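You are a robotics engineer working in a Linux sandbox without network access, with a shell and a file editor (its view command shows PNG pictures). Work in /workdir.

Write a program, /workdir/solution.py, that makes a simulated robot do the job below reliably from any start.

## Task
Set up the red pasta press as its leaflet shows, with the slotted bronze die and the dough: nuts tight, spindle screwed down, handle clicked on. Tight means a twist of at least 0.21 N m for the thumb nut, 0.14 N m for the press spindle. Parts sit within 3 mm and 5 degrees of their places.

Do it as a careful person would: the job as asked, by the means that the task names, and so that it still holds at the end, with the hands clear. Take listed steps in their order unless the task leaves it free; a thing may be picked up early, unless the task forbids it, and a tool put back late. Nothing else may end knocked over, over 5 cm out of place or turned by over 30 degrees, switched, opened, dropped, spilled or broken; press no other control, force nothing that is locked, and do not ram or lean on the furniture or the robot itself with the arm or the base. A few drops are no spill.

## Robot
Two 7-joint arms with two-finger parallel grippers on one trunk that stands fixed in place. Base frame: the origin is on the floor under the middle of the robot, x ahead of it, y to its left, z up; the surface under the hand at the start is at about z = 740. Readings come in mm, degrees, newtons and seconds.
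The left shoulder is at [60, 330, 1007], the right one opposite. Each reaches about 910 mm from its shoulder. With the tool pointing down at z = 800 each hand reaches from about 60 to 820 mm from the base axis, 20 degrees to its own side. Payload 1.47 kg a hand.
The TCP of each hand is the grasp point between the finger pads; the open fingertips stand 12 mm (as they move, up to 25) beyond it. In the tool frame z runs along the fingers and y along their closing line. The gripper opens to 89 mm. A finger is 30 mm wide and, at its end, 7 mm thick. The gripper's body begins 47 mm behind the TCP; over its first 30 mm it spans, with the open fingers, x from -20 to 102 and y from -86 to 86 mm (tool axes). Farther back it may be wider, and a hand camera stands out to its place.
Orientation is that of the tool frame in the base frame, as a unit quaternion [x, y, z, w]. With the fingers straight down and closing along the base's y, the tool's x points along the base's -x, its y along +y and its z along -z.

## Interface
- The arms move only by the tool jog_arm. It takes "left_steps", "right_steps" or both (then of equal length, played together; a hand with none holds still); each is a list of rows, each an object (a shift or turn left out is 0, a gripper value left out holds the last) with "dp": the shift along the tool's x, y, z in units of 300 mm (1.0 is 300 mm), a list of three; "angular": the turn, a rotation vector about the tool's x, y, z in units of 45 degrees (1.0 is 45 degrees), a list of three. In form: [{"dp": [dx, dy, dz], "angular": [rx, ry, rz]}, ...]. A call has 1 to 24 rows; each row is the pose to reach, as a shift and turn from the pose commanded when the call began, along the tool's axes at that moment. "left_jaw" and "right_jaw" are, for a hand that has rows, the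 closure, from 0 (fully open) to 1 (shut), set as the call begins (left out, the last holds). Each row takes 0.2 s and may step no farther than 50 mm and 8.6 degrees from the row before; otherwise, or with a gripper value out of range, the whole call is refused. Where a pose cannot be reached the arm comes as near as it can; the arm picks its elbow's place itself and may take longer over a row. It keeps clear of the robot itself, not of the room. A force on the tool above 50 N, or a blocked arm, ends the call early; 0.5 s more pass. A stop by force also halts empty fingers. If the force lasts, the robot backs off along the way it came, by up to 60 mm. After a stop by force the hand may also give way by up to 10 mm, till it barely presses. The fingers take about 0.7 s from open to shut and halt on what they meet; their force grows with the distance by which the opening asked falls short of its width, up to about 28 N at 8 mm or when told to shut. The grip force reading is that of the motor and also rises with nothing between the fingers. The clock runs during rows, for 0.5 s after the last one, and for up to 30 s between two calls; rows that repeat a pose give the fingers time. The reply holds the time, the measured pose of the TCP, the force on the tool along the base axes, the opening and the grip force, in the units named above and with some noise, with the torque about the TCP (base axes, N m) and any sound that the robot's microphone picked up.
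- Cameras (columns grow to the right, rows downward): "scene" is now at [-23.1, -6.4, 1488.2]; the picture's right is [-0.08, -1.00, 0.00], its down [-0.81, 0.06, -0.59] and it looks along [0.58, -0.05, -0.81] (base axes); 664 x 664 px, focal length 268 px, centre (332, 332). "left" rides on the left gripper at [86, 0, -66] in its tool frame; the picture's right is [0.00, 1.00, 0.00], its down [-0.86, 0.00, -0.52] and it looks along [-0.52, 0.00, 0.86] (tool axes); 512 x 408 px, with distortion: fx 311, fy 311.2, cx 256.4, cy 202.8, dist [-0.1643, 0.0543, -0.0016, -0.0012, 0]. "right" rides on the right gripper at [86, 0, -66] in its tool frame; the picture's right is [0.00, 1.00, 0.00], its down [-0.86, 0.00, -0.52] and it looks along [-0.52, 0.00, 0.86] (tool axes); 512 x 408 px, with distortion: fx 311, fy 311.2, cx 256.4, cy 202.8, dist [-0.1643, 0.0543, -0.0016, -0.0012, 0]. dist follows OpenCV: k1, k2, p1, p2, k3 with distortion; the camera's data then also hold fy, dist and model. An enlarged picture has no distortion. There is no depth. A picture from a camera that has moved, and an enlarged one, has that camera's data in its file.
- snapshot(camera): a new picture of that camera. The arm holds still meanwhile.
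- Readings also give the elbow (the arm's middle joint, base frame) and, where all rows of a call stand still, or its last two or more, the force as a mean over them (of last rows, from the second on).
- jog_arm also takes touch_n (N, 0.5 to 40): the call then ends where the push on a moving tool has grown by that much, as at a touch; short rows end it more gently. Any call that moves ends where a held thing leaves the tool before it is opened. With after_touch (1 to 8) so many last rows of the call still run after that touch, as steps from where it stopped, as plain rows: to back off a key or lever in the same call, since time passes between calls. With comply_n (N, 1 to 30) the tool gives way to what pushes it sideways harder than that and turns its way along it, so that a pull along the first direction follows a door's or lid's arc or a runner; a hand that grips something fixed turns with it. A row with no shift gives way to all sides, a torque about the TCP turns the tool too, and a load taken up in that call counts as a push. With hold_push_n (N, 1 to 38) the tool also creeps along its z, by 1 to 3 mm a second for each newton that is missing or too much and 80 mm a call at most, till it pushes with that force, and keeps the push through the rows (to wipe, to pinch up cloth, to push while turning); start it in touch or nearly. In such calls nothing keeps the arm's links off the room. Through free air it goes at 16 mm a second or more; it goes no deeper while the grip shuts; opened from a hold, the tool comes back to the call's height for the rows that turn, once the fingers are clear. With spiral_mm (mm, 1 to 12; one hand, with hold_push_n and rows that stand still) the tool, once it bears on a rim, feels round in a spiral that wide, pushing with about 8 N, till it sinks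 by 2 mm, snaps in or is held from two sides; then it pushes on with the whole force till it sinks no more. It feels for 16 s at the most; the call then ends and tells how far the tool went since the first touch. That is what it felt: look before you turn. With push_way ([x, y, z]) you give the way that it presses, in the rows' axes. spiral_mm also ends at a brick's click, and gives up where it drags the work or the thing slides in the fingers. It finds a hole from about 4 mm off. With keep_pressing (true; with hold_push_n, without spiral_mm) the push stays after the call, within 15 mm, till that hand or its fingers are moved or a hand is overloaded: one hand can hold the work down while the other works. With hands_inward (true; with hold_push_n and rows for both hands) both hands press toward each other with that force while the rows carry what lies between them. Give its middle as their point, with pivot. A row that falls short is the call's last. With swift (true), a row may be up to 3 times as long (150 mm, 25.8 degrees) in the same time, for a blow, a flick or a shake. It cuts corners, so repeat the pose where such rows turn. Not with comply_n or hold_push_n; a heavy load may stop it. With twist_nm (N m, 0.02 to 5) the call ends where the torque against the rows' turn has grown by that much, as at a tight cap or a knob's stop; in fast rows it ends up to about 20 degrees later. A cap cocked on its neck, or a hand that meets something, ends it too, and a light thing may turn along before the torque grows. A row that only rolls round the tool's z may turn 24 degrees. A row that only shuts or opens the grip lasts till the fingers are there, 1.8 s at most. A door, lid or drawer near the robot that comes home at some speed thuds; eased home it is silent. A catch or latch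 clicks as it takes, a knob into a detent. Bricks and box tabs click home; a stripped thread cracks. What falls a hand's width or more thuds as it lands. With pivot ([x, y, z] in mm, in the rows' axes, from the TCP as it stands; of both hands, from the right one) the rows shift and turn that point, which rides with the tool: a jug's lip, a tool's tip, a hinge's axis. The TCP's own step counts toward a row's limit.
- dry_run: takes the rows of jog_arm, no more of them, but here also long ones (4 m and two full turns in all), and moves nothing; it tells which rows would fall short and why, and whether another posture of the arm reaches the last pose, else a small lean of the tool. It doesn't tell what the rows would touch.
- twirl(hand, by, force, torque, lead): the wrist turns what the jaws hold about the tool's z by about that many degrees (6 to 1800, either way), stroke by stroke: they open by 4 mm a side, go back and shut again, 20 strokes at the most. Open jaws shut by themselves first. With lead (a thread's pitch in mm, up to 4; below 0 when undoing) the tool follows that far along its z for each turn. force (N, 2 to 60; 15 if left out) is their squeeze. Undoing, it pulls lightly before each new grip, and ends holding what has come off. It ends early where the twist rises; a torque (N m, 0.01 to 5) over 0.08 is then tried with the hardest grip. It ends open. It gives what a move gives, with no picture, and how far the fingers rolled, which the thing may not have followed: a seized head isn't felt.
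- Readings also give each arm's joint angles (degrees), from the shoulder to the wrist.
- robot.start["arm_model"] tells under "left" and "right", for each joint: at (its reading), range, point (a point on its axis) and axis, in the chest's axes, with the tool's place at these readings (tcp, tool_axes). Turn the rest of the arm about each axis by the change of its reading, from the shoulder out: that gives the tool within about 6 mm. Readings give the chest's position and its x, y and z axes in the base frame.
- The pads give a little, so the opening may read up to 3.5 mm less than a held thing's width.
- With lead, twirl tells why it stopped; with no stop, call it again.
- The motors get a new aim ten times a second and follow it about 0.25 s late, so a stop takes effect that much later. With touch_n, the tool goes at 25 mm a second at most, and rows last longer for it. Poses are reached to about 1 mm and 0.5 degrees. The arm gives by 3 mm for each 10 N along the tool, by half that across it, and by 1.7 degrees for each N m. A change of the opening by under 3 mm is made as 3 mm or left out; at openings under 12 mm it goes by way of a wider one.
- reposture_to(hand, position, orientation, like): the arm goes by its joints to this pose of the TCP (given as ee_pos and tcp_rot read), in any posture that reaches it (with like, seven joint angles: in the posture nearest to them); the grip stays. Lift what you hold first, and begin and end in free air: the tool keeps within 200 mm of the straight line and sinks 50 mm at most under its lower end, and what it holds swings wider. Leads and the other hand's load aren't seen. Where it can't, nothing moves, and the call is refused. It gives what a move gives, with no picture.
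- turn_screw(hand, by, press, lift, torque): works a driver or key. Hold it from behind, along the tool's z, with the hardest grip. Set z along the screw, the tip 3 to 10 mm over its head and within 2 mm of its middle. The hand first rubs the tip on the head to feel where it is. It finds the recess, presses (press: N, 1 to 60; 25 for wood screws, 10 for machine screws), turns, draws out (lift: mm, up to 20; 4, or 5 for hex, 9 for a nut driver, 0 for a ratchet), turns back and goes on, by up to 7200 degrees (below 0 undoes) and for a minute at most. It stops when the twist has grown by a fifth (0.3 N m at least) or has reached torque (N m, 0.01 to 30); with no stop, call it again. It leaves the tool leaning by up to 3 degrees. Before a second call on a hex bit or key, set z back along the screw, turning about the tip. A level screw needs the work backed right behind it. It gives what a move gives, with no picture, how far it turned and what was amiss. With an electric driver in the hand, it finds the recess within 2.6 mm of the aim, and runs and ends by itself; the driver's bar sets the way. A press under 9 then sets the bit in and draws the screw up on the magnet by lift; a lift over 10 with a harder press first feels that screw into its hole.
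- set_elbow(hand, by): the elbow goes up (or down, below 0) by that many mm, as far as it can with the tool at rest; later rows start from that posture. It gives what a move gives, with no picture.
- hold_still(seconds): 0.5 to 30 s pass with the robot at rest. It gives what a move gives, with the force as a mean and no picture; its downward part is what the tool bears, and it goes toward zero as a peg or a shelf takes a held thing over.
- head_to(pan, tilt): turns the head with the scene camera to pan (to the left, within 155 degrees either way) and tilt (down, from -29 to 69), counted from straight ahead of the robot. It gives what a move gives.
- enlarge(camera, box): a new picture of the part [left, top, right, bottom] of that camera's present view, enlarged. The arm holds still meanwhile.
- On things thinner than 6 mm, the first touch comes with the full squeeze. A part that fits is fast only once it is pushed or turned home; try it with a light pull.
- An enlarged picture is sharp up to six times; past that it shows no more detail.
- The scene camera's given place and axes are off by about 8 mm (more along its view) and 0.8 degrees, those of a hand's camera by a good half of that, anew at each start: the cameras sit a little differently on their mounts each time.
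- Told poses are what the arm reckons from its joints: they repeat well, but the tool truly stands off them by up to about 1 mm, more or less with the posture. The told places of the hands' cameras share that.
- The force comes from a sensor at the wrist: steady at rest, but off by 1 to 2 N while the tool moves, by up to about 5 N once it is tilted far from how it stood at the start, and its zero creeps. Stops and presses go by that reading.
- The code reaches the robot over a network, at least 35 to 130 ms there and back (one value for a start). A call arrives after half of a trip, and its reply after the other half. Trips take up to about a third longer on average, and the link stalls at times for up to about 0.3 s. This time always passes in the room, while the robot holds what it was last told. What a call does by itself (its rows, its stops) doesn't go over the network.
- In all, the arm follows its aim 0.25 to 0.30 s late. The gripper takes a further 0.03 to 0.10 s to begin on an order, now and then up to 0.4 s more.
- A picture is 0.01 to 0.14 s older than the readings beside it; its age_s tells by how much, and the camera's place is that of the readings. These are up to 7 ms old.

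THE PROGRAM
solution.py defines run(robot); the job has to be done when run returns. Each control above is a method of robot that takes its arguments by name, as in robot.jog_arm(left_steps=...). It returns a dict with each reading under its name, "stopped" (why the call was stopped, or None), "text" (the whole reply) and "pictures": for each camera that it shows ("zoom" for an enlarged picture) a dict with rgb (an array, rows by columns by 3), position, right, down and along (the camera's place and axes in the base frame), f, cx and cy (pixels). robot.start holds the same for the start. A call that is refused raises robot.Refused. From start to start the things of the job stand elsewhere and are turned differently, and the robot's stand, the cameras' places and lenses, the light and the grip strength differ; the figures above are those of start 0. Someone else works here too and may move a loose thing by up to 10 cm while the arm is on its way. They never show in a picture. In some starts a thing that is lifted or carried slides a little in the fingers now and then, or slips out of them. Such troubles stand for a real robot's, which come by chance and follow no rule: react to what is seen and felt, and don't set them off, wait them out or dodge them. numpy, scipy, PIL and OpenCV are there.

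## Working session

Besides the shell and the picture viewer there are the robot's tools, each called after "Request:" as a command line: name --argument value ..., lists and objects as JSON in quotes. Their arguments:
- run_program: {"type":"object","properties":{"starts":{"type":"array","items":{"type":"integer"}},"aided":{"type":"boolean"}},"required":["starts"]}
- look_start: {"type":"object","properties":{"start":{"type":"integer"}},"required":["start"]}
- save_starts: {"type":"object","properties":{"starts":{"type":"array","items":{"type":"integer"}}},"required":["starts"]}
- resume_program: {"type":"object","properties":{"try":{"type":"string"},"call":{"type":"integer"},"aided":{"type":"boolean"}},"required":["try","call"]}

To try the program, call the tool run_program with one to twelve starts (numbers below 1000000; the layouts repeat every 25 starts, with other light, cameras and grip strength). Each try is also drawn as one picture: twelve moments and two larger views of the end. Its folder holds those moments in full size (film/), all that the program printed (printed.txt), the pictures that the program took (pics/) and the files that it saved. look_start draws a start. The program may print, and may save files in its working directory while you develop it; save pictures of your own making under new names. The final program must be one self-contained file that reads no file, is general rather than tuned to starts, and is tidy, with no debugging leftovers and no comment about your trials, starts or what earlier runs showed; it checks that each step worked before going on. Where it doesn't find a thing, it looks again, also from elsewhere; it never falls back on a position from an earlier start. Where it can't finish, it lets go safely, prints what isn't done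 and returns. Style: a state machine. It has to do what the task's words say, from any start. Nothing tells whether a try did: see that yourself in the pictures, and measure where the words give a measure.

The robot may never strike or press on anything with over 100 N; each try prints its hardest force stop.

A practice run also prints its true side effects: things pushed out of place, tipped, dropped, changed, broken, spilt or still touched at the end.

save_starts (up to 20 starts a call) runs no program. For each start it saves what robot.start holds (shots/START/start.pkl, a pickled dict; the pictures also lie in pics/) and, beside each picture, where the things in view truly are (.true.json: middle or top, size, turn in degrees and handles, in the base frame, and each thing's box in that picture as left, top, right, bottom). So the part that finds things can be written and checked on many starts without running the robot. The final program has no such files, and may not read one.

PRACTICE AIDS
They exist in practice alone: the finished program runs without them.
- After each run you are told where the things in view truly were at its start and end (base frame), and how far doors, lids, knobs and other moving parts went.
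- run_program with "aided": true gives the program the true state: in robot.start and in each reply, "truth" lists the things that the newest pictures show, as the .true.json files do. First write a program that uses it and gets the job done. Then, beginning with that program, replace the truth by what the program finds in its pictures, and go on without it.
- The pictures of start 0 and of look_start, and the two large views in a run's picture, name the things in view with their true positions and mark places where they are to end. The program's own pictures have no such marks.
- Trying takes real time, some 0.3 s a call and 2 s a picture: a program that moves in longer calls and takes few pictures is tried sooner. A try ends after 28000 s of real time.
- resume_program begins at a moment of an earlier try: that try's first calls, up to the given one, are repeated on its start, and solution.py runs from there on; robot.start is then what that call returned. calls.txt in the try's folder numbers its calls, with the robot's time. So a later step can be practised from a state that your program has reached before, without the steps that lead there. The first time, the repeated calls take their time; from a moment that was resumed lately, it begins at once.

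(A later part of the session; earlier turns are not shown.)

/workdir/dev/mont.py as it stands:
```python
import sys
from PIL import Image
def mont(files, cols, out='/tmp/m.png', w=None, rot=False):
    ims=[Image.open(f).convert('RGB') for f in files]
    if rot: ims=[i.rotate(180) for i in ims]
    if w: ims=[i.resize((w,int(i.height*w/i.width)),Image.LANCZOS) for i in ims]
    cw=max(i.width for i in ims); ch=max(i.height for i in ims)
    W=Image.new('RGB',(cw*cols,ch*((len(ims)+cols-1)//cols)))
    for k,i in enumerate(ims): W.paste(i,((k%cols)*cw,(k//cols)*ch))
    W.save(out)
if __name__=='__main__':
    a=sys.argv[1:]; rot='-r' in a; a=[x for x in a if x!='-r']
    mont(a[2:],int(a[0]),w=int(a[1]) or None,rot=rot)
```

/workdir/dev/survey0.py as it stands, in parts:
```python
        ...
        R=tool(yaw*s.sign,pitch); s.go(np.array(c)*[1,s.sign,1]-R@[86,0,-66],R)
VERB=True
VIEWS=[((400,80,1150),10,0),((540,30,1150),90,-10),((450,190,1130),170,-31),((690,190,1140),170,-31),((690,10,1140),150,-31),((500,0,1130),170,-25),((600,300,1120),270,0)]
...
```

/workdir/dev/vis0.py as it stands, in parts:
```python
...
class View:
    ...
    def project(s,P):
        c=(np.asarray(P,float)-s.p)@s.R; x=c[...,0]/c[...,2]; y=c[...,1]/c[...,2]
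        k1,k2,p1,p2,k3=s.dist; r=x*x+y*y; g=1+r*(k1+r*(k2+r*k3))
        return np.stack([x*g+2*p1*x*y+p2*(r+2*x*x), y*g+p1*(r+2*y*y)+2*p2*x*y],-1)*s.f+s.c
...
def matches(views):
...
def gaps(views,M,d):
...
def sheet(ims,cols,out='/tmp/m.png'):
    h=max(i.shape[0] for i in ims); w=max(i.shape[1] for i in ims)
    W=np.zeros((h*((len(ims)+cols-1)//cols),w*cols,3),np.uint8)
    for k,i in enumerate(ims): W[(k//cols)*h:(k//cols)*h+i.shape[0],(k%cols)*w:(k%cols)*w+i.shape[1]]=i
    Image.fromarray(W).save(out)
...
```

View /tmp/m.png

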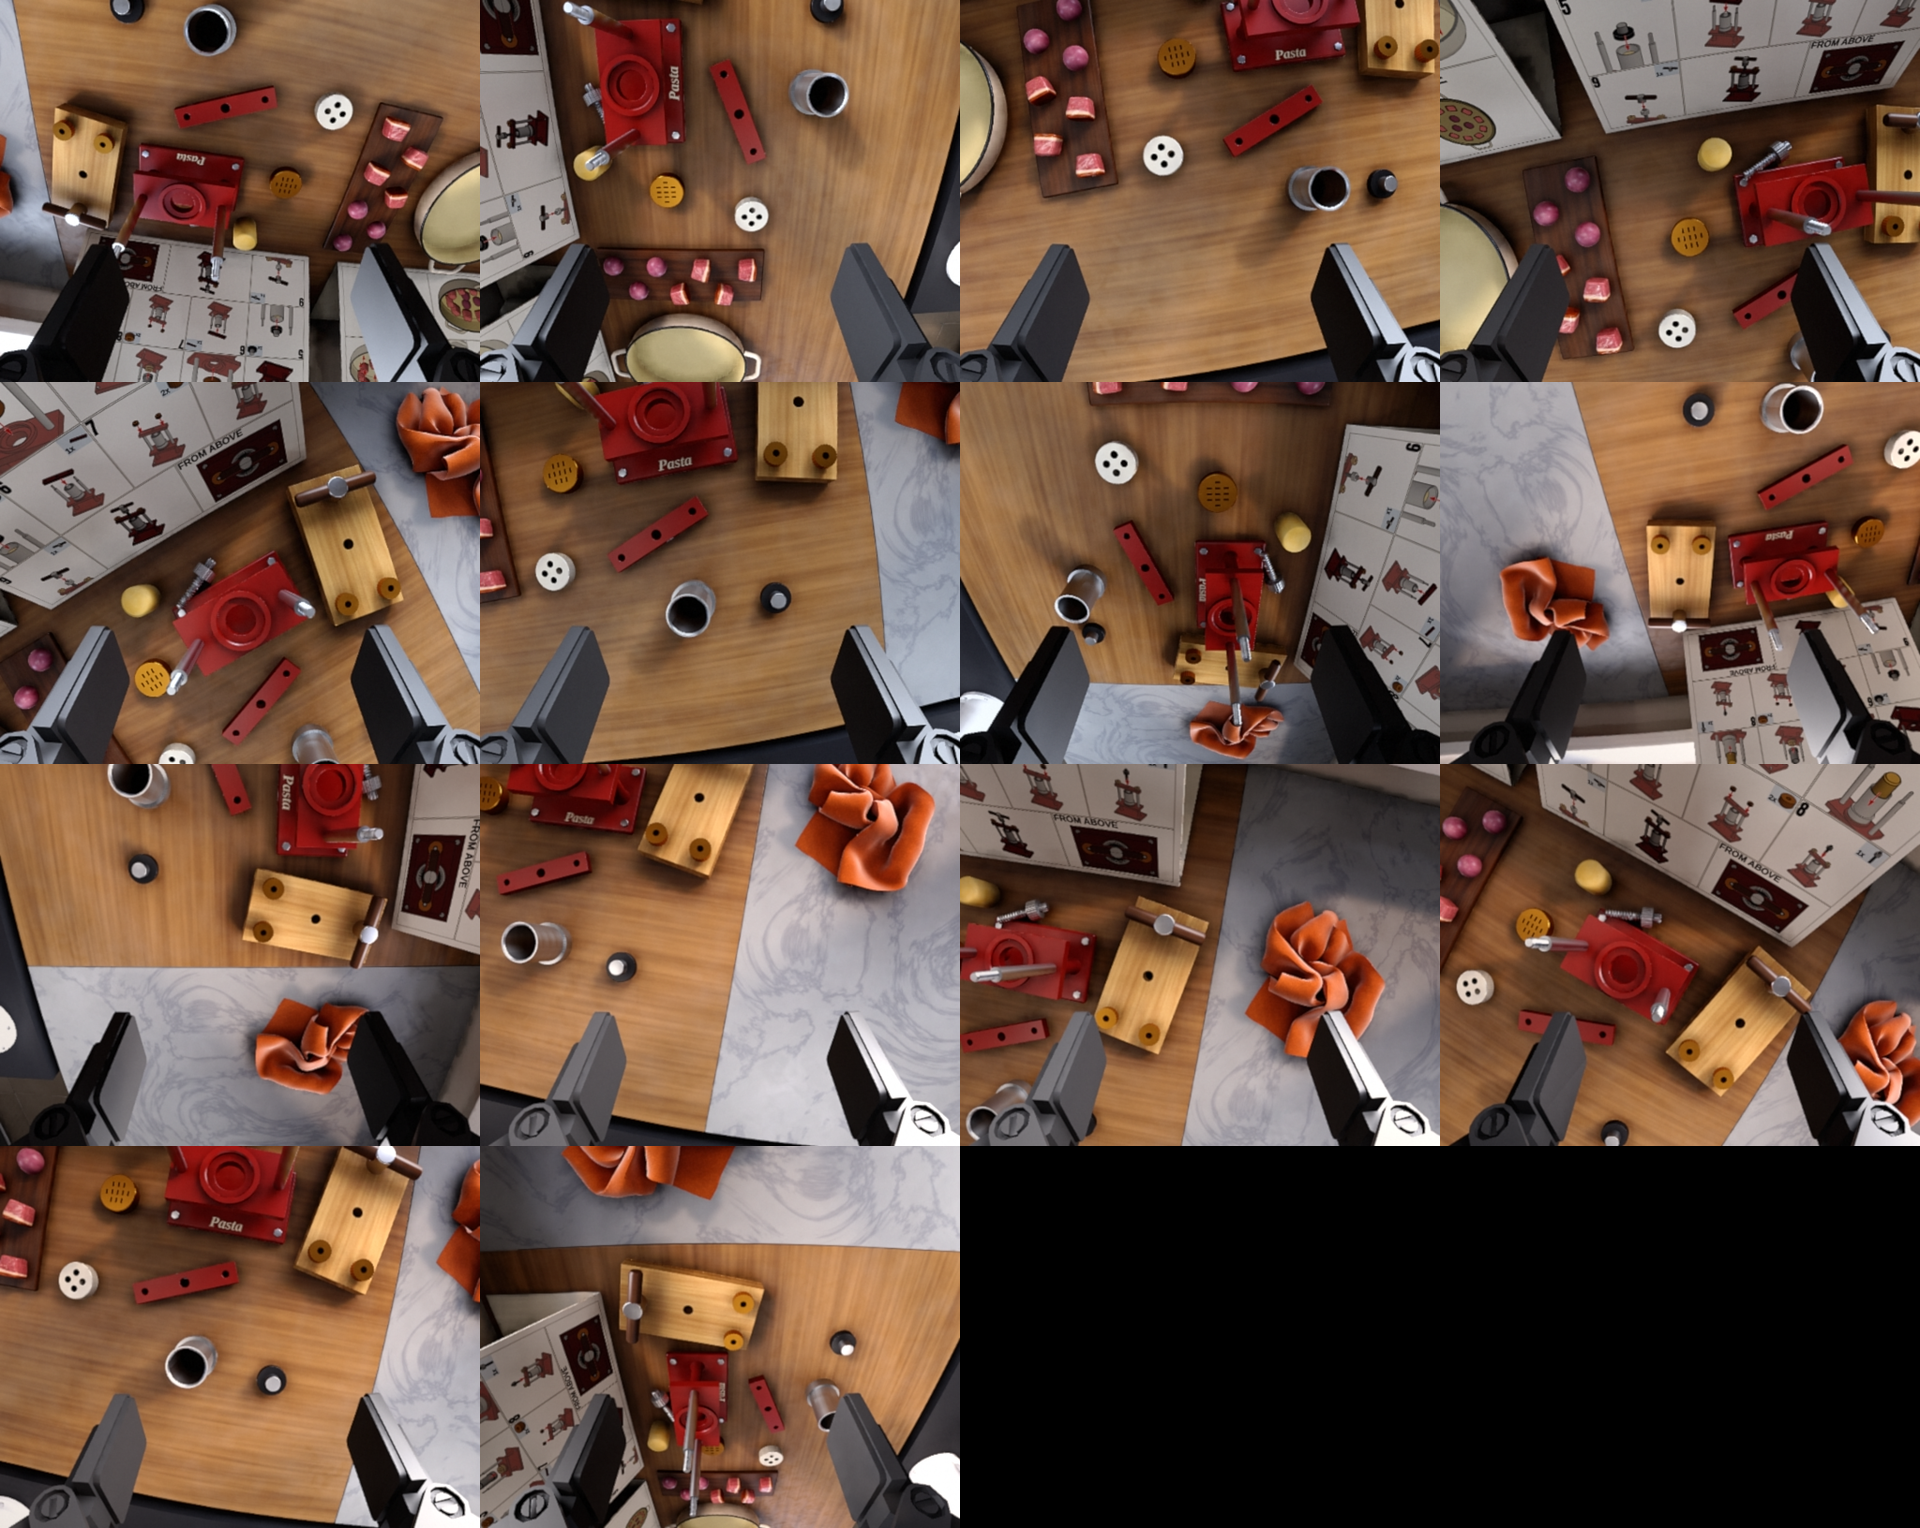

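```bash
cd /workdir; sed -i 's/^VERB=True/VERB=False/' dev/survey0.py; cp dev/survey0.py solution.py
```

```text
(no output)
```

Request:
run_program --starts '[0,2,3,4,5,6,7,8,9,10,11,12]'

```text
start 0: the program ran to its end; ended at 73 s after 51 calls; force stops 0; side effects: none; picture: runs/017_start0/film.png
truly, at the start (base frame, mm): slotted bronze die middle [590.0, 172.0, 749.0], turned 7.0 degrees; press barrel middle [673.0, 192.0, 777.0], turned -169.0 degrees; pasta dough middle [717.0, 64.0, 765.0], turned -72.0 degrees; press piston middle [477.0, 146.0, 754.0], turned 152.0 degrees; press bridge middle [377.0, -6.0, 747.0], turned 24.0 degrees; thumb nut middle [566.0, -137.0, 773.0], turned 100.0 degrees; thumb nut middle [577.0, -196.0, 773.0], turned 100.0 degrees; press spindle middle [476.0, -170.0, 752.0], turned -179.0 degrees; press handle middle [709.0, -141.0, 781.0], turned -80.0 degrees; four-hole die middle [495.0, 230.0, 749.0], turned -90.0 degrees; smoked duck chunk middle [499.0, 324.0, 762.0], turned 87.0 degrees; smoked duck chunk middle [573.0, 324.0, 762.0], turned 77.0 degrees; press parts block middle [640.0, -154.0, 758.0], turned -80.0 degrees
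truly, at the end (base frame, mm): slotted bronze die middle [590.0, 172.0, 749.0], turned 7.0 degrees; press barrel middle [673.0, 192.0, 777.0], turned -169.0 degrees; pasta dough middle [717.0, 64.0, 765.0], turned -72.0 degrees; press piston middle [477.0, 146.0, 754.0], turned 152.0 degrees; press bridge middle [377.0, -6.0, 747.0], turned 24.0 degrees; thumb nut middle [566.0, -137.0, 773.0], turned 100.0 degrees; thumb nut middle [577.0, -196.0, 773.0], turned 100.0 degrees; press spindle middle [476.0, -170.0, 752.0], turned -179.0 degrees; press handle middle [709.0, -141.0, 781.0], turned -80.0 degrees; smoked duck chunk middle [499.0, 324.0, 762.0], turned 87.0 degrees; smoked duck chunk middle [536.0, 376.0, 762.0], turned -103.0 degrees; smoked duck chunk middle [573.0, 324.0, 762.0], turned 77.0 degrees; four-hole die middle [495.0, 230.0, 749.0], turned -90.0 degrees; smoked duck chunk middle [610.0, 376.0, 762.0], turned 104.0 degrees; narrow walnut board middle [610.0, 350.0, 745.0], turned -90.0 degrees

start 2: the program ran to its end; ended at 77 s after 51 calls; force stops 0; side effects: none; picture: runs/017_start2/film.png
truly, at the start (base frame, mm): slotted bronze die middle [590.0, 261.0, 749.0], turned 119.0 degrees; press barrel middle [710.0, 255.0, 777.0], turned -84.0 degrees; pasta dough middle [458.0, -141.0, 765.0], turned 155.0 degrees; press piston middle [558.0, 67.0, 754.0], turned 86.0 degrees; press bridge middle [432.0, 214.0, 747.0], turned -89.0 degrees; thumb nut middle [551.0, -56.0, 773.0], turned 89.0 degrees; thumb nut middle [549.0, -116.0, 773.0], turned 89.0 degrees; press spindle middle [484.0, 54.0, 752.0], turned 88.0 degrees; press handle middle [690.0, -89.0, 781.0], turned -91.0 degrees; four-hole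 die middle [495.0, 280.0, 749.0], turned -90.0 degrees
truly, at the end (base frame, mm): slotted bronze die middle [590.0, 261.0, 749.0], turned 119.0 degrees; press barrel middle [710.0, 255.0, 777.0], turned -84.0 degrees; pasta dough middle [458.0, -141.0, 765.0], turned 155.0 degrees; press piston middle [558.0, 67.0, 754.0], turned 86.0 degrees; press bridge middle [432.0, 214.0, 747.0], turned -89.0 degrees; thumb nut middle [551.0, -56.0, 773.0], turned 89.0 degrees; thumb nut middle [549.0, -116.0, 773.0], turned 89.0 degrees; press spindle middle [484.0, 54.0, 752.0], turned 88.0 degrees; press handle middle [690.0, -89.0, 781.0], turned -91.0 degrees; smoked duck chunk middle [499.0, 374.0, 762.0], turned 87.0 degrees; smoked duck chunk middle [536.0, 426.0, 762.0], turned -103.0 degrees; four-hole die middle [495.0, 280.0, 749.0], turned -90.0 degrees; smoked duck chunk middle [573.0, 374.0, 762.0], turned 77.0 degrees; smoked duck chunk middle [610.0, 426.0, 762.0], turned 104.0 degrees; narrow walnut board middle [610.0, 400.0, 745.0], turned -90.0 degrees

start 3: the program ran to its end; ended at 73 s after 51 calls; force stops 0; side effects: none; picture: runs/017_start3/film.png
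truly, at the start (base frame, mm): slotted bronze die middle [550.0, 180.0, 749.0], turned -171.0 degrees; press barrel middle [608.0, 279.0, 777.0], turned 163.0 degrees; pasta dough middle [440.0, 63.0, 765.0], turned 92.0 degrees; press piston middle [539.0, 58.0, 754.0], turned -32.0 degrees; press bridge middle [722.0, 113.0, 747.0], turned 77.0 degrees; thumb nut middle [585.0, -40.0, 773.0], turned 90.0 degrees; thumb nut middle [585.0, -100.0, 773.0], turned 90.0 degrees; press spindle middle [550.0, -158.0, 752.0], turned -5.0 degrees; press handle middle [725.0, -70.0, 781.0], turned -90.0 degrees; four-hole die middle [495.0, 280.0, 749.0], turned -90.0 degrees
truly, at the end (base frame, mm): slotted bronze die middle [550.0, 180.0, 749.0], turned -171.0 degrees; press barrel middle [608.0, 279.0, 777.0], turned 163.0 degrees; pasta dough middle [440.0, 63.0, 765.0], turned 92.0 degrees; press piston middle [539.0, 58.0, 754.0], turned -32.0 degrees; press bridge middle [722.0, 113.0, 747.0], turned 77.0 degrees; thumb nut middle [585.0, -40.0, 773.0], turned 90.0 degrees; thumb nut middle [585.0, -100.0, 773.0], turned 90.0 degrees; press spindle middle [550.0, -158.0, 752.0], turned -5.0 degrees; press handle middle [725.0, -70.0, 781.0], turned -90.0 degrees; smoked duck chunk middle [499.0, 374.0, 762.0], turned 87.0 degrees; smoked duck chunk middle [536.0, 426.0, 762.0], turned -103.0 degrees; four-hole die middle [495.0, 280.0, 749.0], turned -90.0 degrees; smoked duck chunk middle [573.0, 374.0, 762.0], turned 77.0 degrees; smoked duck chunk middle [610.0, 426.0, 762.0], turned 104.0 degrees; narrow walnut board middle [610.0, 400.0, 745.0], turned -90.0 degrees

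start 4: the program ran to its end; ended at 73 s after 51 calls; force stops 0; side effects: none; picture: runs/017_start4/film.png
truly, at the start (base frame, mm): slotted bronze die middle [678.0, 184.0, 749.0], turned -78.0 degrees; press barrel middle [754.0, 184.0, 777.0], turned -94.0 degrees; pasta dough middle [571.0, 113.0, 765.0], turned -114.0 degrees; press piston middle [563.0, 18.0, 754.0], turned 116.0 degrees; press bridge middle [500.0, -66.0, 747.0], turned -176.0 degrees; thumb nut middle [604.0, -140.0, 773.0], turned 78.0 degrees; thumb nut middle [591.0, -198.0, 773.0], turned 78.0 degrees; press spindle middle [509.0, -152.0, 752.0], turned 136.0 degrees; press handle middle [734.0, -199.0, 781.0], turned -102.0 degrees; four-hole die middle [545.0, 180.0, 749.0], turned -90.0 degrees; smoked duck chunk middle [549.0, 274.0, 762.0], turned 87.0 degrees
truly, at the end (base frame, mm): slotted bronze die middle [678.0, 184.0, 749.0], turned -78.0 degrees; press barrel middle [754.0, 184.0, 777.0], turned -94.0 degrees; pasta dough middle [571.0, 113.0, 765.0], turned -114.0 degrees; press piston middle [563.0, 18.0, 754.0], turned 116.0 degrees; press bridge middle [500.0, -66.0, 747.0], turned -176.0 degrees; thumb nut middle [604.0, -140.0, 773.0], turned 78.0 degrees; thumb nut middle [591.0, -198.0, 773.0], turned 78.0 degrees; press spindle middle [509.0, -152.0, 752.0], turned 136.0 degrees; press handle middle [734.0, -199.0, 781.0], turned -102.0 degrees; smoked duck chunk middle [549.0, 274.0, 762.0], turned 87.0 degrees; smoked duck chunk middle [586.0, 326.0, 762.0], turned -103.0 degrees

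start 5: the program ran to its end; ended at 73 s after 51 calls; force stops 0; side effects: none; picture: runs/017_start5/film.png
truly, at the start (base frame, mm): slotted bronze die middle [387.0, -38.0, 749.0], turned -27.0 degrees; press barrel middle [709.0, 76.0, 777.0], turned -27.0 degrees; pasta dough middle [573.0, 97.0, 765.0], turned 24.0 degrees; press piston middle [493.0, -299.0, 754.0], turned -5.0 degrees; press bridge middle [512.0, -63.0, 747.0], turned -66.0 degrees; thumb nut middle [581.0, -214.0, 773.0], turned 78.0 degrees; thumb nut middle [568.0, -272.0, 773.0], turned 78.0 degrees; press spindle middle [734.0, -15.0, 752.0], turned -14.0 degrees; press handle middle [712.0, -273.0, 781.0], turned -102.0 degrees; four-hole die middle [495.0, 130.0, 749.0], turned -90.0 degrees; smoked duck chunk middle [499.0, 224.0, 762.0], turned 87.0 degrees; smoked duck chunk middle [573.0, 224.0, 762.0], turned 77.0 degrees; smoked duck chunk middle [536.0, 276.0, 762.0], turned -103.0 degrees
truly, at the end (base frame, mm): slotted bronze die middle [387.0, -38.0, 749.0], turned -27.0 degrees; press barrel middle [709.0, 76.0, 777.0], turned -27.0 degrees; pasta dough middle [573.0, 97.0, 765.0], turned 24.0 degrees; press piston middle [493.0, -299.0, 754.0], turned -5.0 degrees; press bridge middle [512.0, -63.0, 747.0], turned -66.0 degrees; thumb nut middle [581.0, -214.0, 773.0], turned 78.0 degrees; thumb nut middle [568.0, -272.0, 773.0], turned 78.0 degrees; press spindle middle [734.0, -15.0, 752.0], turned -14.0 degrees; press handle middle [712.0, -273.0, 781.0], turned -102.0 degrees; smoked duck chunk middle [536.0, 276.0, 762.0], turned -103.0 degrees; smoked duck chunk middle [499.0, 224.0, 762.0], turned 87.0 degrees; smoked duck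 chunk middle [573.0, 224.0, 762.0], turned 77.0 degrees; smoked duck chunk middle [610.0, 276.0, 762.0], turned 104.0 degrees; small enamel pan middle [610.0, 450.0, 762.0], turned -90.0 degrees

start 6: the program ran to its end; ended at 77 s after 51 calls; force stops 0; side effects: none; picture: runs/017_start6/film.png
truly, at the start (base frame, mm): slotted bronze die middle [721.0, 47.0, 749.0], turned -149.0 degrees; press barrel middle [681.0, 206.0, 777.0], turned -68.0 degrees; pasta dough middle [363.0, 113.0, 765.0], turned 140.0 degrees; press piston middle [512.0, 95.0, 754.0], turned 58.0 degrees; press bridge middle [363.0, -83.0, 747.0], turned 115.0 degrees; thumb nut middle [501.0, -159.0, 773.0], turned 116.0 degrees; thumb nut middle [527.0, -213.0, 773.0], turned 116.0 degrees; press spindle middle [383.0, 34.0, 752.0], turned -45.0 degrees; press handle middle [640.0, -126.0, 781.0], turned -64.0 degrees
truly, at the end (base frame, mm): slotted bronze die middle [721.0, 47.0, 749.0], turned -149.0 degrees; press barrel middle [681.0, 206.0, 777.0], turned -68.0 degrees; pasta dough middle [363.0, 113.0, 765.0], turned 140.0 degrees; press piston middle [512.0, 95.0, 754.0], turned 58.0 degrees; press bridge middle [363.0, -83.0, 747.0], turned 115.0 degrees; thumb nut middle [501.0, -159.0, 773.0], turned 116.0 degrees; thumb nut middle [527.0, -213.0, 773.0], turned 116.0 degrees; press spindle middle [383.0, 34.0, 752.0], turned -45.0 degrees; press handle middle [640.0, -126.0, 781.0], turned -64.0 degrees; smoked duck chunk middle [499.0, 324.0, 762.0], turned 87.0 degrees; smoked duck chunk middle [536.0, 376.0, 762.0], turned -103.0 degrees; smoked duck chunk middle [573.0, 324.0, 762.0], turned 77.0 degrees; four-hole die middle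 [495.0, 230.0, 749.0], turned -90.0 degrees; smoked duck chunk middle [610.0, 376.0, 762.0], turned 104.0 degrees; narrow walnut board middle [610.0, 350.0, 745.0], turned -90.0 degrees

start 7: the program ran to its end; ended at 75 s after 51 calls; force stops 0; side effects: none; picture: runs/017_start7/film.png
truly, at the start (base frame, mm): slotted bronze die middle [577.0, 155.0, 749.0], turned -86.0 degrees; press barrel middle [626.0, 54.0, 777.0], turned 144.0 degrees; pasta dough middle [708.0, 109.0, 765.0], turned 153.0 degrees; press piston middle [499.0, -168.0, 754.0], turned 110.0 degrees; press bridge middle [435.0, -61.0, 747.0], turned 20.0 degrees; thumb nut middle [585.0, -190.0, 773.0], turned 90.0 degrees; thumb nut middle [585.0, -250.0, 773.0], turned 90.0 degrees; press spindle middle [429.0, -233.0, 752.0], turned -170.0 degrees; press handle middle [725.0, -220.0, 781.0], turned -90.0 degrees; smoked duck chunk middle [499.0, 224.0, 762.0], turned 87.0 degrees; four-hole die middle [495.0, 130.0, 749.0], turned -90.0 degrees; smoked duck chunk middle [536.0, 276.0, 762.0], turned -103.0 degrees; smoked duck chunk middle [573.0, 224.0, 762.0], turned 77.0 degrees
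truly, at the end (base frame, mm): slotted bronze die middle [577.0, 155.0, 749.0], turned -86.0 degrees; press barrel middle [626.0, 54.0, 777.0], turned 144.0 degrees; pasta dough middle [708.0, 109.0, 765.0], turned 153.0 degrees; press piston middle [499.0, -168.0, 754.0], turned 110.0 degrees; press bridge middle [435.0, -61.0, 747.0], turned 20.0 degrees; thumb nut middle [585.0, -190.0, 773.0], turned 90.0 degrees; thumb nut middle [585.0, -250.0, 773.0], turned 90.0 degrees; press spindle middle [429.0, -233.0, 752.0], turned -170.0 degrees; press handle middle [725.0, -220.0, 781.0], turned -90.0 degrees; smoked duck chunk middle [536.0, 276.0, 762.0], turned -103.0 degrees; smoked duck chunk middle [499.0, 224.0, 762.0], turned 87.0 degrees; smoked duck chunk middle [573.0, 224.0, 762.0], turned 77.0 degrees; smoked duck chunk middle [610.0, 276.0, 762.0], turned 104.0 degrees; small enamel pan middle [610.0, 450.0, 762.0], turned -90.0 degrees

start 8: the program ran to its end; ended at 75 s after 51 calls; force stops 0; side effects: none; picture: runs/017_start8/film.png
truly, at the start (base frame, mm): slotted bronze die middle [572.0, 220.0, 749.0], turned -114.0 degrees; press barrel middle [667.0, 203.0, 777.0], turned 82.0 degrees; pasta dough middle [535.0, 105.0, 765.0], turned -170.0 degrees; press piston middle [524.0, -21.0, 754.0], turned 24.0 degrees; press bridge middle [439.0, 97.0, 747.0], turned 125.0 degrees; thumb nut middle [484.0, -140.0, 773.0], turned 103.0 degrees; thumb nut middle [497.0, -199.0, 773.0], turned 103.0 degrees; press spindle middle [721.0, 85.0, 752.0], turned 57.0 degrees; press handle middle [627.0, -138.0, 781.0], turned -77.0 degrees; press parts block middle [559.0, -154.0, 758.0], turned -77.0 degrees;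 four-hole die middle [495.0, 230.0, 749.0], turned -90.0 degrees
truly, at the end (base frame, mm): slotted bronze die middle [572.0, 220.0, 749.0], turned -114.0 degrees; press barrel middle [667.0, 203.0, 777.0], turned 82.0 degrees; pasta dough middle [535.0, 105.0, 765.0], turned -170.0 degrees; press piston middle [524.0, -21.0, 754.0], turned 24.0 degrees; press bridge middle [439.0, 97.0, 747.0], turned 125.0 degrees; thumb nut middle [484.0, -140.0, 773.0], turned 103.0 degrees; thumb nut middle [497.0, -199.0, 773.0], turned 103.0 degrees; press spindle middle [721.0, 85.0, 752.0], turned 57.0 degrees; press handle middle [627.0, -138.0, 781.0], turned -77.0 degrees; smoked duck chunk middle [499.0, 324.0, 762.0], turned 87.0 degrees; smoked duck chunk middle [536.0, 376.0, 762.0], turned -103.0 degrees; smoked duck chunk middle [573.0, 324.0, 762.0], turned 77.0 degrees; four-hole die middle [495.0, 230.0, 749.0], turned -90.0 degrees; smoked duck chunk middle [610.0, 376.0, 762.0], turned 104.0 degrees

start 9: the program ran to its end; ended at 73 s after 51 calls; force stops 0; side effects: none; picture: runs/017_start9/film.png
truly, at the start (base frame, mm): slotted bronze die middle [690.0, 152.0, 749.0], turned 119.0 degrees; press barrel middle [523.0, 142.0, 777.0], turned -6.0 degrees; pasta dough middle [613.0, 168.0, 765.0], turned 26.0 degrees; press piston middle [365.0, -18.0, 754.0], turned 43.0 degrees; press bridge middle [435.0, 54.0, 747.0], turned -6.0 degrees; thumb nut middle [579.0, -85.0, 773.0], turned 91.0 degrees; thumb nut middle [579.0, -145.0, 773.0], turned 91.0 degrees; press spindle middle [550.0, -196.0, 752.0], turned -35.0 degrees; press handle middle [719.0, -114.0, 781.0], turned -89.0 degrees; four-hole die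 middle [495.0, 230.0, 749.0], turned -90.0 degrees; smoked duck chunk middle [499.0, 324.0, 762.0], turned 87.0 degrees; smoked duck chunk middle [573.0, 324.0, 762.0], turned 77.0 degrees; smoked duck chunk middle [536.0, 376.0, 762.0], turned -103.0 degrees; press parts block middle [649.0, -115.0, 758.0], turned -89.0 degrees
truly, at the end (base frame, mm): slotted bronze die middle [690.0, 152.0, 749.0], turned 119.0 degrees; press barrel middle [523.0, 142.0, 777.0], turned -6.0 degrees; pasta dough middle [613.0, 168.0, 765.0], turned 26.0 degrees; press piston middle [365.0, -18.0, 754.0], turned 43.0 degrees; press bridge middle [435.0, 54.0, 747.0], turned -6.0 degrees; thumb nut middle [579.0, -85.0, 773.0], turned 91.0 degrees; thumb nut middle [579.0, -145.0, 773.0], turned 91.0 degrees; press spindle middle [550.0, -196.0, 752.0], turned -35.0 degrees; press handle middle [719.0, -114.0, 781.0], turned -89.0 degrees; smoked duck chunk middle [499.0, 324.0, 762.0], turned 87.0 degrees; smoked duck chunk middle [536.0, 376.0, 762.0], turned -103.0 degrees; smoked duck chunk middle [573.0, 324.0, 762.0], turned 77.0 degrees; four-hole die middle [495.0, 230.0, 749.0], turned -90.0 degrees; smoked duck chunk middle [610.0, 376.0, 762.0], turned 104.0 degrees; narrow walnut board middle [610.0, 350.0, 745.0], turned -90.0 degrees

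start 10: the program ran to its end; ended at 74 s after 51 calls; force stops 0; side effects: none; picture: runs/017_start10/film.png
truly, at the start (base frame, mm): slotted bronze die middle [572.0, 182.0, 749.0], turned 131.0 degrees; press barrel middle [681.0, 173.0, 777.0], turned 74.0 degrees; pasta dough middle [416.0, 158.0, 765.0], turned -87.0 degrees; press piston middle [355.0, -76.0, 754.0], turned 79.0 degrees; press bridge middle [454.0, 3.0, 747.0], turned -55.0 degrees; thumb nut middle [535.0, -114.0, 773.0], turned 93.0 degrees; thumb nut middle [538.0, -174.0, 773.0], turned 93.0 degrees; press spindle middle [547.0, 27.0, 752.0], turned -173.0 degrees; press handle middle [677.0, -137.0, 781.0], turned -87.0 degrees; press parts block middle [607.0, -140.0, 758.0], turned -87.0 degrees; four-hole die middle [495.0, 230.0, 749.0], turned -90.0 degrees; smoked duck chunk middle [499.0, 324.0, 762.0], turned 87.0 degrees; smoked duck chunk middle [573.0, 324.0, 762.0], turned 77.0 degrees; smoked duck chunk middle [536.0, 376.0, 762.0], turned -103.0 degrees; napkin middle [682.0, -353.0, 757.0], its own corners [[725.0, -327.0, 741.0], [776.0, -390.0, 741.0], [659.0, -418.0, 741.0], [615.0, -265.0, 741.0]], 27% lying open
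truly, at the end (base frame, mm): slotted bronze die middle [572.0, 182.0, 749.0], turned 131.0 degrees; press barrel middle [681.0, 173.0, 777.0], turned 74.0 degrees; pasta dough middle [416.0, 158.0, 765.0], turned -87.0 degrees; press piston middle [355.0, -76.0, 754.0], turned 79.0 degrees; press bridge middle [454.0, 3.0, 747.0], turned -55.0 degrees; thumb nut middle [535.0, -114.0, 773.0], turned 93.0 degrees; thumb nut middle [538.0, -174.0, 773.0], turned 93.0 degrees; press spindle middle [547.0, 27.0, 752.0], turned -173.0 degrees; press handle middle [677.0, -137.0, 781.0], turned -87.0 degrees; smoked duck chunk middle [499.0, 324.0, 762.0], turned 87.0 degrees; smoked duck chunk middle [536.0, 376.0, 762.0], turned -103.0 degrees; smoked duck chunk middle [573.0, 324.0, 762.0], turned 77.0 degrees; four-hole die middle [495.0, 230.0, 749.0], turned -90.0 degrees; smoked duck chunk middle [610.0, 376.0, 762.0], turned 104.0 degrees

start 11: the program ran to its end; ended at 73 s after 51 calls; force stops 0; side effects: none; picture: runs/017_start11/film.png
truly, at the start (base frame, mm): slotted bronze die middle [619.0, 223.0, 749.0], turned -134.0 degrees; press barrel middle [558.0, 129.0, 777.0], turned 112.0 degrees; pasta dough middle [505.0, -177.0, 765.0], turned 13.0 degrees; press piston middle [378.0, -114.0, 754.0], turned 107.0 degrees; press bridge middle [483.0, 58.0, 747.0], turned 87.0 degrees; thumb nut middle [582.0, -91.0, 773.0], turned 94.0 degrees; thumb nut middle [586.0, -151.0, 773.0], turned 94.0 degrees; press spindle middle [386.0, 26.0, 752.0], turned 98.0 degrees; press handle middle [723.0, -111.0, 781.0], turned -86.0 degrees; four-hole die middle [495.0, 230.0, 749.0], turned -90.0 degrees; smoked duck chunk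 middle [499.0, 324.0, 762.0], turned 87.0 degrees; press parts block middle [654.0, -116.0, 758.0], turned -86.0 degrees
truly, at the end (base frame, mm): slotted bronze die middle [619.0, 223.0, 749.0], turned -134.0 degrees; press barrel middle [558.0, 129.0, 777.0], turned 112.0 degrees; pasta dough middle [505.0, -177.0, 765.0], turned 13.0 degrees; press piston middle [378.0, -114.0, 754.0], turned 107.0 degrees; press bridge middle [483.0, 58.0, 747.0], turned 87.0 degrees; thumb nut middle [582.0, -91.0, 773.0], turned 94.0 degrees; thumb nut middle [586.0, -151.0, 773.0], turned 94.0 degrees; press spindle middle [386.0, 26.0, 752.0], turned 98.0 degrees; press handle middle [723.0, -111.0, 781.0], turned -86.0 degrees; smoked duck chunk middle [499.0, 324.0, 762.0], turned 87.0 degrees; smoked duck chunk middle [536.0, 376.0, 762.0], turned -103.0 degrees; smoked duck chunk middle [573.0, 324.0, 762.0], turned 77.0 degrees; four-hole die middle [495.0, 230.0, 749.0], turned -90.0 degrees; smoked duck chunk middle [610.0, 376.0, 762.0], turned 104.0 degrees; narrow walnut board middle [610.0, 350.0, 745.0], turned -90.0 degrees

start 12: the program ran to its end; ended at 77 s after 51 calls; force stops 0; side effects: none; picture: runs/017_start12/film.png
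truly, at the start (base frame, mm): slotted bronze die middle [619.0, 251.0, 749.0], turned -170.0 degrees; press barrel middle [705.0, 241.0, 777.0], turned 29.0 degrees; pasta dough middle [537.0, 84.0, 765.0], turned 56.0 degrees; press piston middle [416.0, -25.0, 754.0], turned -179.0 degrees; press bridge middle [493.0, -65.0, 747.0], turned -87.0 degrees; thumb nut middle [558.0, -102.0, 773.0], turned 97.0 degrees; thumb nut middle [566.0, -162.0, 773.0], turned 97.0 degrees; press spindle middle [560.0, 160.0, 752.0], turned -80.0 degrees; press handle middle [701.0, -115.0, 781.0], turned -83.0 degrees; four-hole die middle [495.0, 230.0, 749.0], turned -90.0 degrees; press parts block middle [632.0, -124.0, 758.0], turned -83.0 degrees; smoked duck chunk middle [499.0, 324.0, 762.0], turned 87.0 degrees
truly, at the end (base frame, mm): slotted bronze die middle [619.0, 251.0, 749.0], turned -170.0 degrees; press barrel middle [705.0, 241.0, 777.0], turned 29.0 degrees; pasta dough middle [537.0, 84.0, 765.0], turned 56.0 degrees; press piston middle [416.0, -25.0, 754.0], turned -179.0 degrees; press bridge middle [493.0, -65.0, 747.0], turned -87.0 degrees; thumb nut middle [558.0, -102.0, 773.0], turned 97.0 degrees; thumb nut middle [566.0, -162.0, 773.0], turned 97.0 degrees; press spindle middle [560.0, 160.0, 752.0], turned -80.0 degrees; press handle middle [701.0, -115.0, 781.0], turned -83.0 degrees; smoked duck chunk middle [499.0, 324.0, 762.0], turned 87.0 degrees; smoked duck chunk middle [536.0, 376.0, 762.0], turned -103.0 degrees; smoked duck chunk middle [573.0, 324.0, 762.0], turned 77.0 degrees; four-hole die middle [495.0, 230.0, 749.0], turned -90.0 degrees; smoked duck chunk middle [610.0, 376.0, 762.0], turned 104.0 degrees; narrow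 walnut board middle [610.0, 350.0, 745.0], turned -90.0 degrees
```

```bash
cd /workdir; ls runs; ls runs/016_start1
```

```text
002_start0
003_start0
004_start0
005_start0
006_start0
007_start0
008_start0
009_start0
010_start0
011_start0
012_start0
013_start0
014_start0
015_start0
016_start1
017_start0
017_start10
017_start11
017_start12
017_start2
017_start3
017_start4
017_start5
017_start6
017_start7
017_start8
017_start9
calls.txt
film
film.png
pics
printed.txt
solution.py
```

```bash
cd /workdir/dev; cat > data.py <<'E'
import json,glob,re,numpy as np
from PIL import Image
def load(path):
    d=json.load(open(path[:-4]+'.json')); d['rgb']=np.array(Image.open(path).convert('RGB')); return d
def rundir(s): return '/workdir/runs/016_start1' if s==1 else f'/workdir/runs/017_start{s}'
def survey(s):
    out={'left':[],'right':[]}
    for f in sorted(glob.glob(rundir(s)+'/pics/*.png')):
        n,c=f.split('/')[-1][:-4].split('_')
        if c in out and int(n)>0: out[c].append(load(f))
    return out
def truth(s):
    T={}
    for f in glob.glob(f'/workdir/shots/{s}/pics/*.true.json'):
        for t in json.load(open(f))['things']:
            if 'centre' in t: T[(t['name'],tuple(t['centre']))]=t
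    T=list(T.values())
    if s==1: T.append(dict(name='press spindle',centre=[702,72,756],yaw=9))
    if s==6: T.append(dict(name='four-hole die',centre=[495,230,749],yaw=9))
    return T
E
cat > t1.py <<'E'
import sys,pickle,time; from vis0 import *; import data
C={}
for s in range(13):
    t0=time.time(); S=data.survey(s)
    for side in S:
        vs=[View(p) for p in S[side]]; M=matches(vs); d=np.zeros(6)
        for sc in (4,1,.5):
            r=least_squares(lambda d:np.r_[np.concatenate(gaps(vs,M,d)),d/np.array([5,5,5,.5,.5,.5])*.3],d,loss='cauchy',f_scale=sc); d=r.x
        g=np.abs(r.fun[:-6]); C[s,side]=d
        print(s,side,d,len(g),(g<1).sum(),'%.2f'%np.median(g),'%.1fs'%(time.time()-t0))
pickle.dump(C,open('/tmp/C.pkl','wb'))
E
python3 t1.py
cat > t2.py <<'E'
import sys,pickle; from vis0 import *; import data
C=pickle.load(open('/tmp/C.pkl','rb'))
def rect(vs,z,res=1.5):
    X,Y=np.meshgrid(np.arange(800,300,-res),np.arange(380,-380,-res),indexing='ij'); P=np.stack([X,Y,0*X+z],-1); out=[]
    for v in vs:
        uv=v.project(P).astype(np.float32); m=np.ones(v.rgb.shape[:2],np.uint8); m[250:,:145]=0; m[250:,367:]=0
        c=(P-v.p)@v.R; ok=(cv2.remap(m,uv,None,cv2.INTER_NEAREST)>0)&(np.hypot(c[...,0],c[...,1])<1.4*c[...,2])
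        im=cv2.remap(v.rgb,uv,None,cv2.INTER_LINEAR).astype(np.float32); im[~ok]=np.nan; out.append(im)
    return np.nan_to_num(np.nanmedian(out,0)).astype(np.uint8)
ims=[]
for s in range(12):
    S=data.survey(s); vs=[View(p,C[s,k]) for k in S for p in S[k]]
    ims.append(rect(vs,756))
sheet(ims,3)
E
python3 t2.py 2>/dev/null
```

```text
0 left [ 1.8   5.88 -1.39  0.38 -0.35 -0.06] 2497 1275 0.90 1.0s
0 right [ 2.76  1.95  2.39  0.1   0.28 -0.22] 2131 1217 0.50 1.6s
1 left [ 0.7   1.46  5.38 -0.53 -0.24  0.25] 2525 1212 1.33 0.8s
1 right [-3.22 -2.09 -7.55 -0.45  0.2   0.04] 2989 1742 0.51 1.7s
2 left [-7.64 -0.64  4.02  0.13  0.2  -0.1 ] 1913 924 1.23 0.8s
2 right [ 2.51 -1.41  2.83  0.25 -0.19 -0.06] 1612 666 2.54 1.8s
3 left [ 3.08  5.67  0.43  0.31 -0.27 -0.31] 1885 901 1.33 0.8s
3 right [-8.67 -0.01 -5.57  0.12 -0.1   0.1 ] 2342 1223 0.88 1.6s
4 left [-1.69 -6.2  -2.73 -0.01 -0.34 -0.38] 2086 959 1.96 0.9s
4 right [-4.1   4.8  -0.76 -0.05 -0.33 -0.21] 2045 988 1.20 1.7s
5 left [ 3.27 -5.1  -0.33  0.22 -0.44 -0.01] 2056 801 7.24 1.0s
5 right [-1.22 -1.51  5.39  0.45 -0.17  0.19] 1491 711 1.28 1.6s
6 left [ 3.24  1.65 -9.78 -0.05 -0.69 -0.32] 2285 1165 0.94 0.8s
6 right [ 2.62 -2.49 -2.5  -0.41  0.06 -0.04] 2344 1228 0.79 1.8s
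7 left [ 0.35  3.61 -3.32  0.58 -0.06  0.26] 2285 907 5.26 0.9s
7 right [-1.85  0.03 -4.72 -0.58 -0.14  0.13] 2638 1228 1.43 1.8s
8 left [-0.47 -1.13  1.63 -0.22  0.13 -0.06] 2258 1125 1.05 0.8s
8 right [-2.47 -0.84  5.72  0.62  0.38  0.15] 2546 1173 1.52 2.0s
9 left [ 2.11  1.27  9.34  0.17  0.6  -0.59] 1568 686 2.57 0.9s
9 right [ 1.8   0.91  3.85  0.18  0.14 -0.43] 2746 1686 0.41 1.8s
10 left [-3.71 -1.14 -6.91  0.29 -0.15 -0.06] 2230 1068 1.22 1.1s
10 right [ 1.7  -1.15 -3.19 -0.17 -0.19  0.39] 3047 1638 0.76 1.9s
11 left [ 2.56  0.87 -4.33  0.1  -0.26  0.14] 1631 722 2.01 0.9s
11 right [-2.61 -1.74 -4.49  0.07 -0.3   0.23] 2380 1293 0.69 1.8s
12 left [ 0.16 -0.39  9.56 -0.49 -0.49 -0.07] 2091 981 1.43 1.1s
12 right [-2.89 -2.62 -0.62 -0.26 -0.5   0.11] 2762 1491 0.79 2.2s
```

View /tmp/m.png

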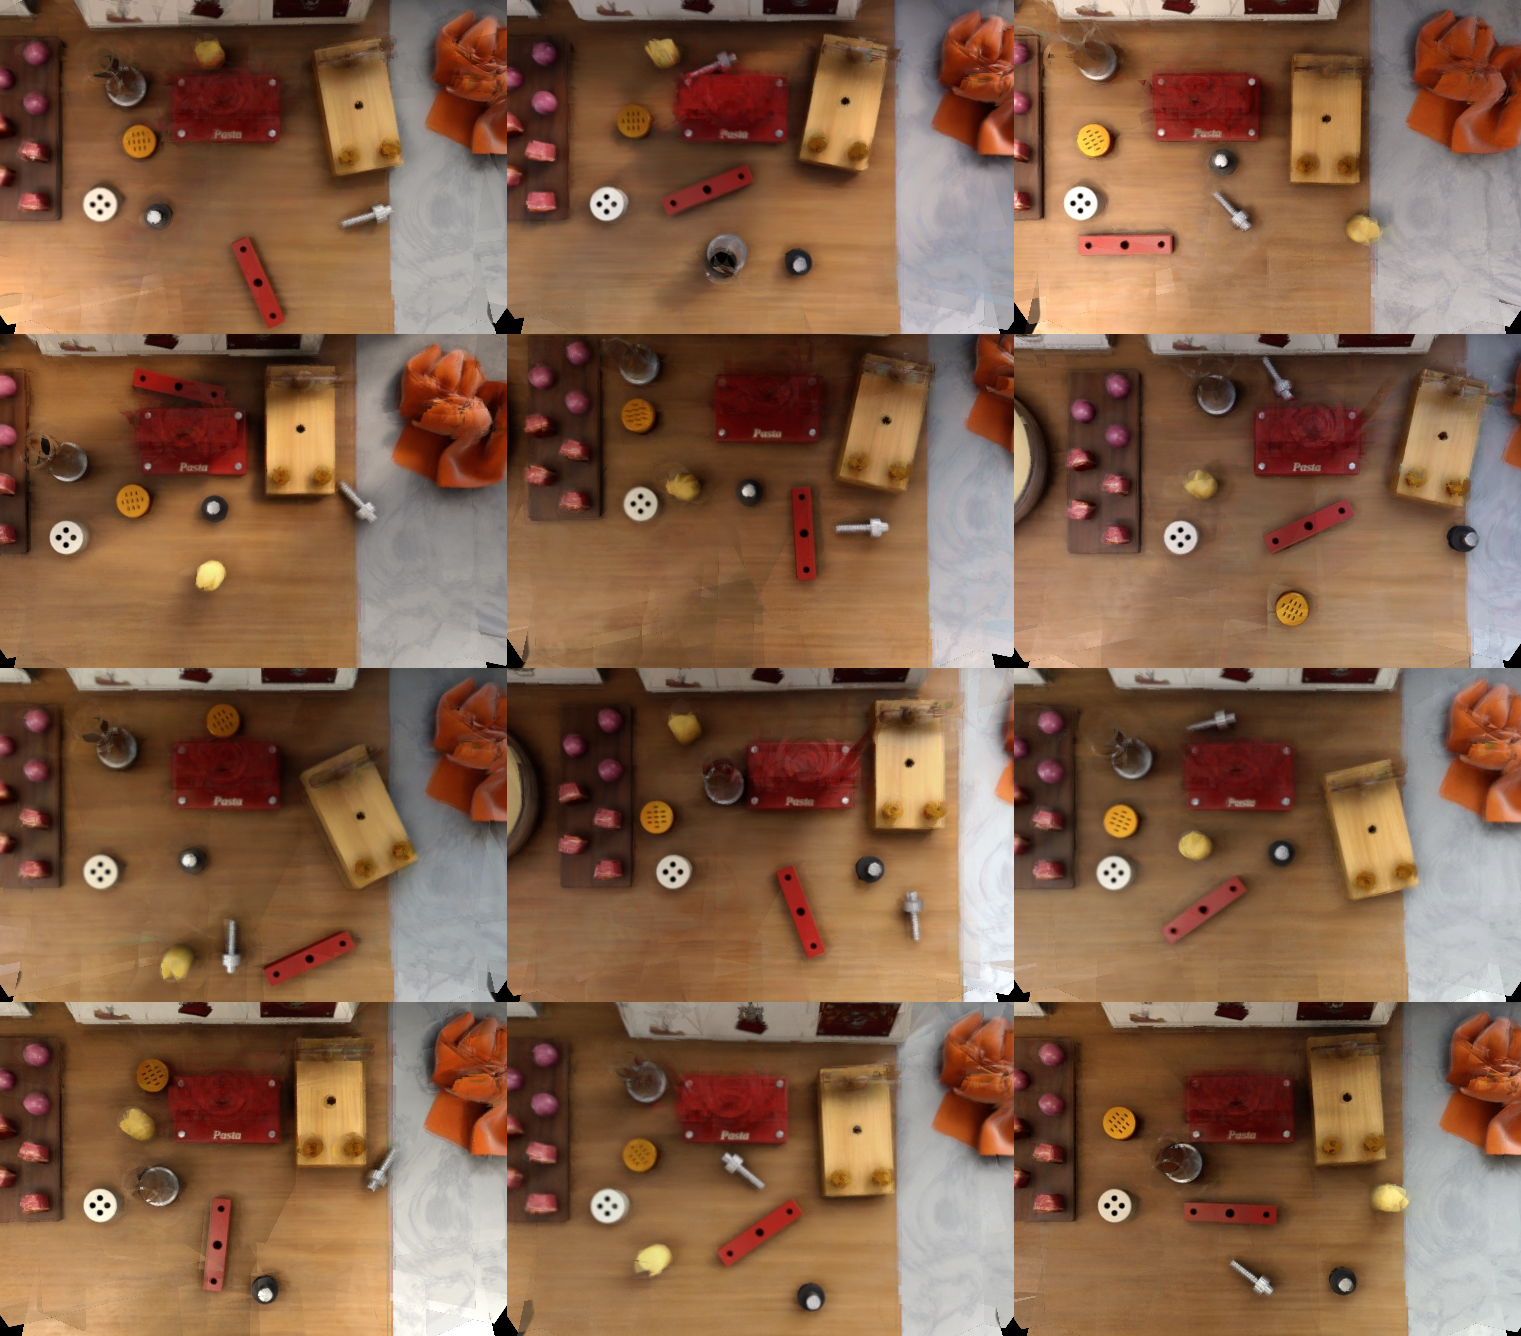

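```bash
cd /workdir; ls runs/003_start0/pics/*.png | tr '\n' ' ' | sed 's#runs/003_start0/pics/##g'; echo; ls runs/004_start0/pics/*.png | tr '\n' ' ' | sed 's#runs/004_start0/pics/##g'; python3 dev/mont.py -r 7 270 $(ls runs/004_start0/pics/*.png | grep -v 000_ | head -42)
```

```text
000_left.png 000_right.png 000_scene.png 003_scene.png 004_zoom.png 005_zoom.png 007_right.png 008_zoom.png 009_zoom.png 010_zoom.png 011_zoom.png 013_right.png 014_zoom.png 015_scene.png 
000_left.png 000_right.png 000_scene.png 005_right.png 006_zoom.png 009_right.png 010_zoom.png 014_right.png 015_zoom.png 018_right.png 019_zoom.png 020_zoom.png 021_zoom.png 025_right.png 026_zoom.png 027_zoom.png 028_zoom.png 032_right.png 033_zoom.png 037_right.png 038_zoom.png 039_zoom.png 040_zoom.png 044_right.png 045_zoom.png 046_zoom.png 047_zoom.png 052_left.png 053_zoom.png 054_zoom.png 055_zoom.png 059_left.png 060_zoom.png 061_zoom.png 062_zoom.png 068_left.png 069_left.png 070_zoom.png 074_zoom.png 076_zoom.png 078_zoom.png 081_zoom.png 
```

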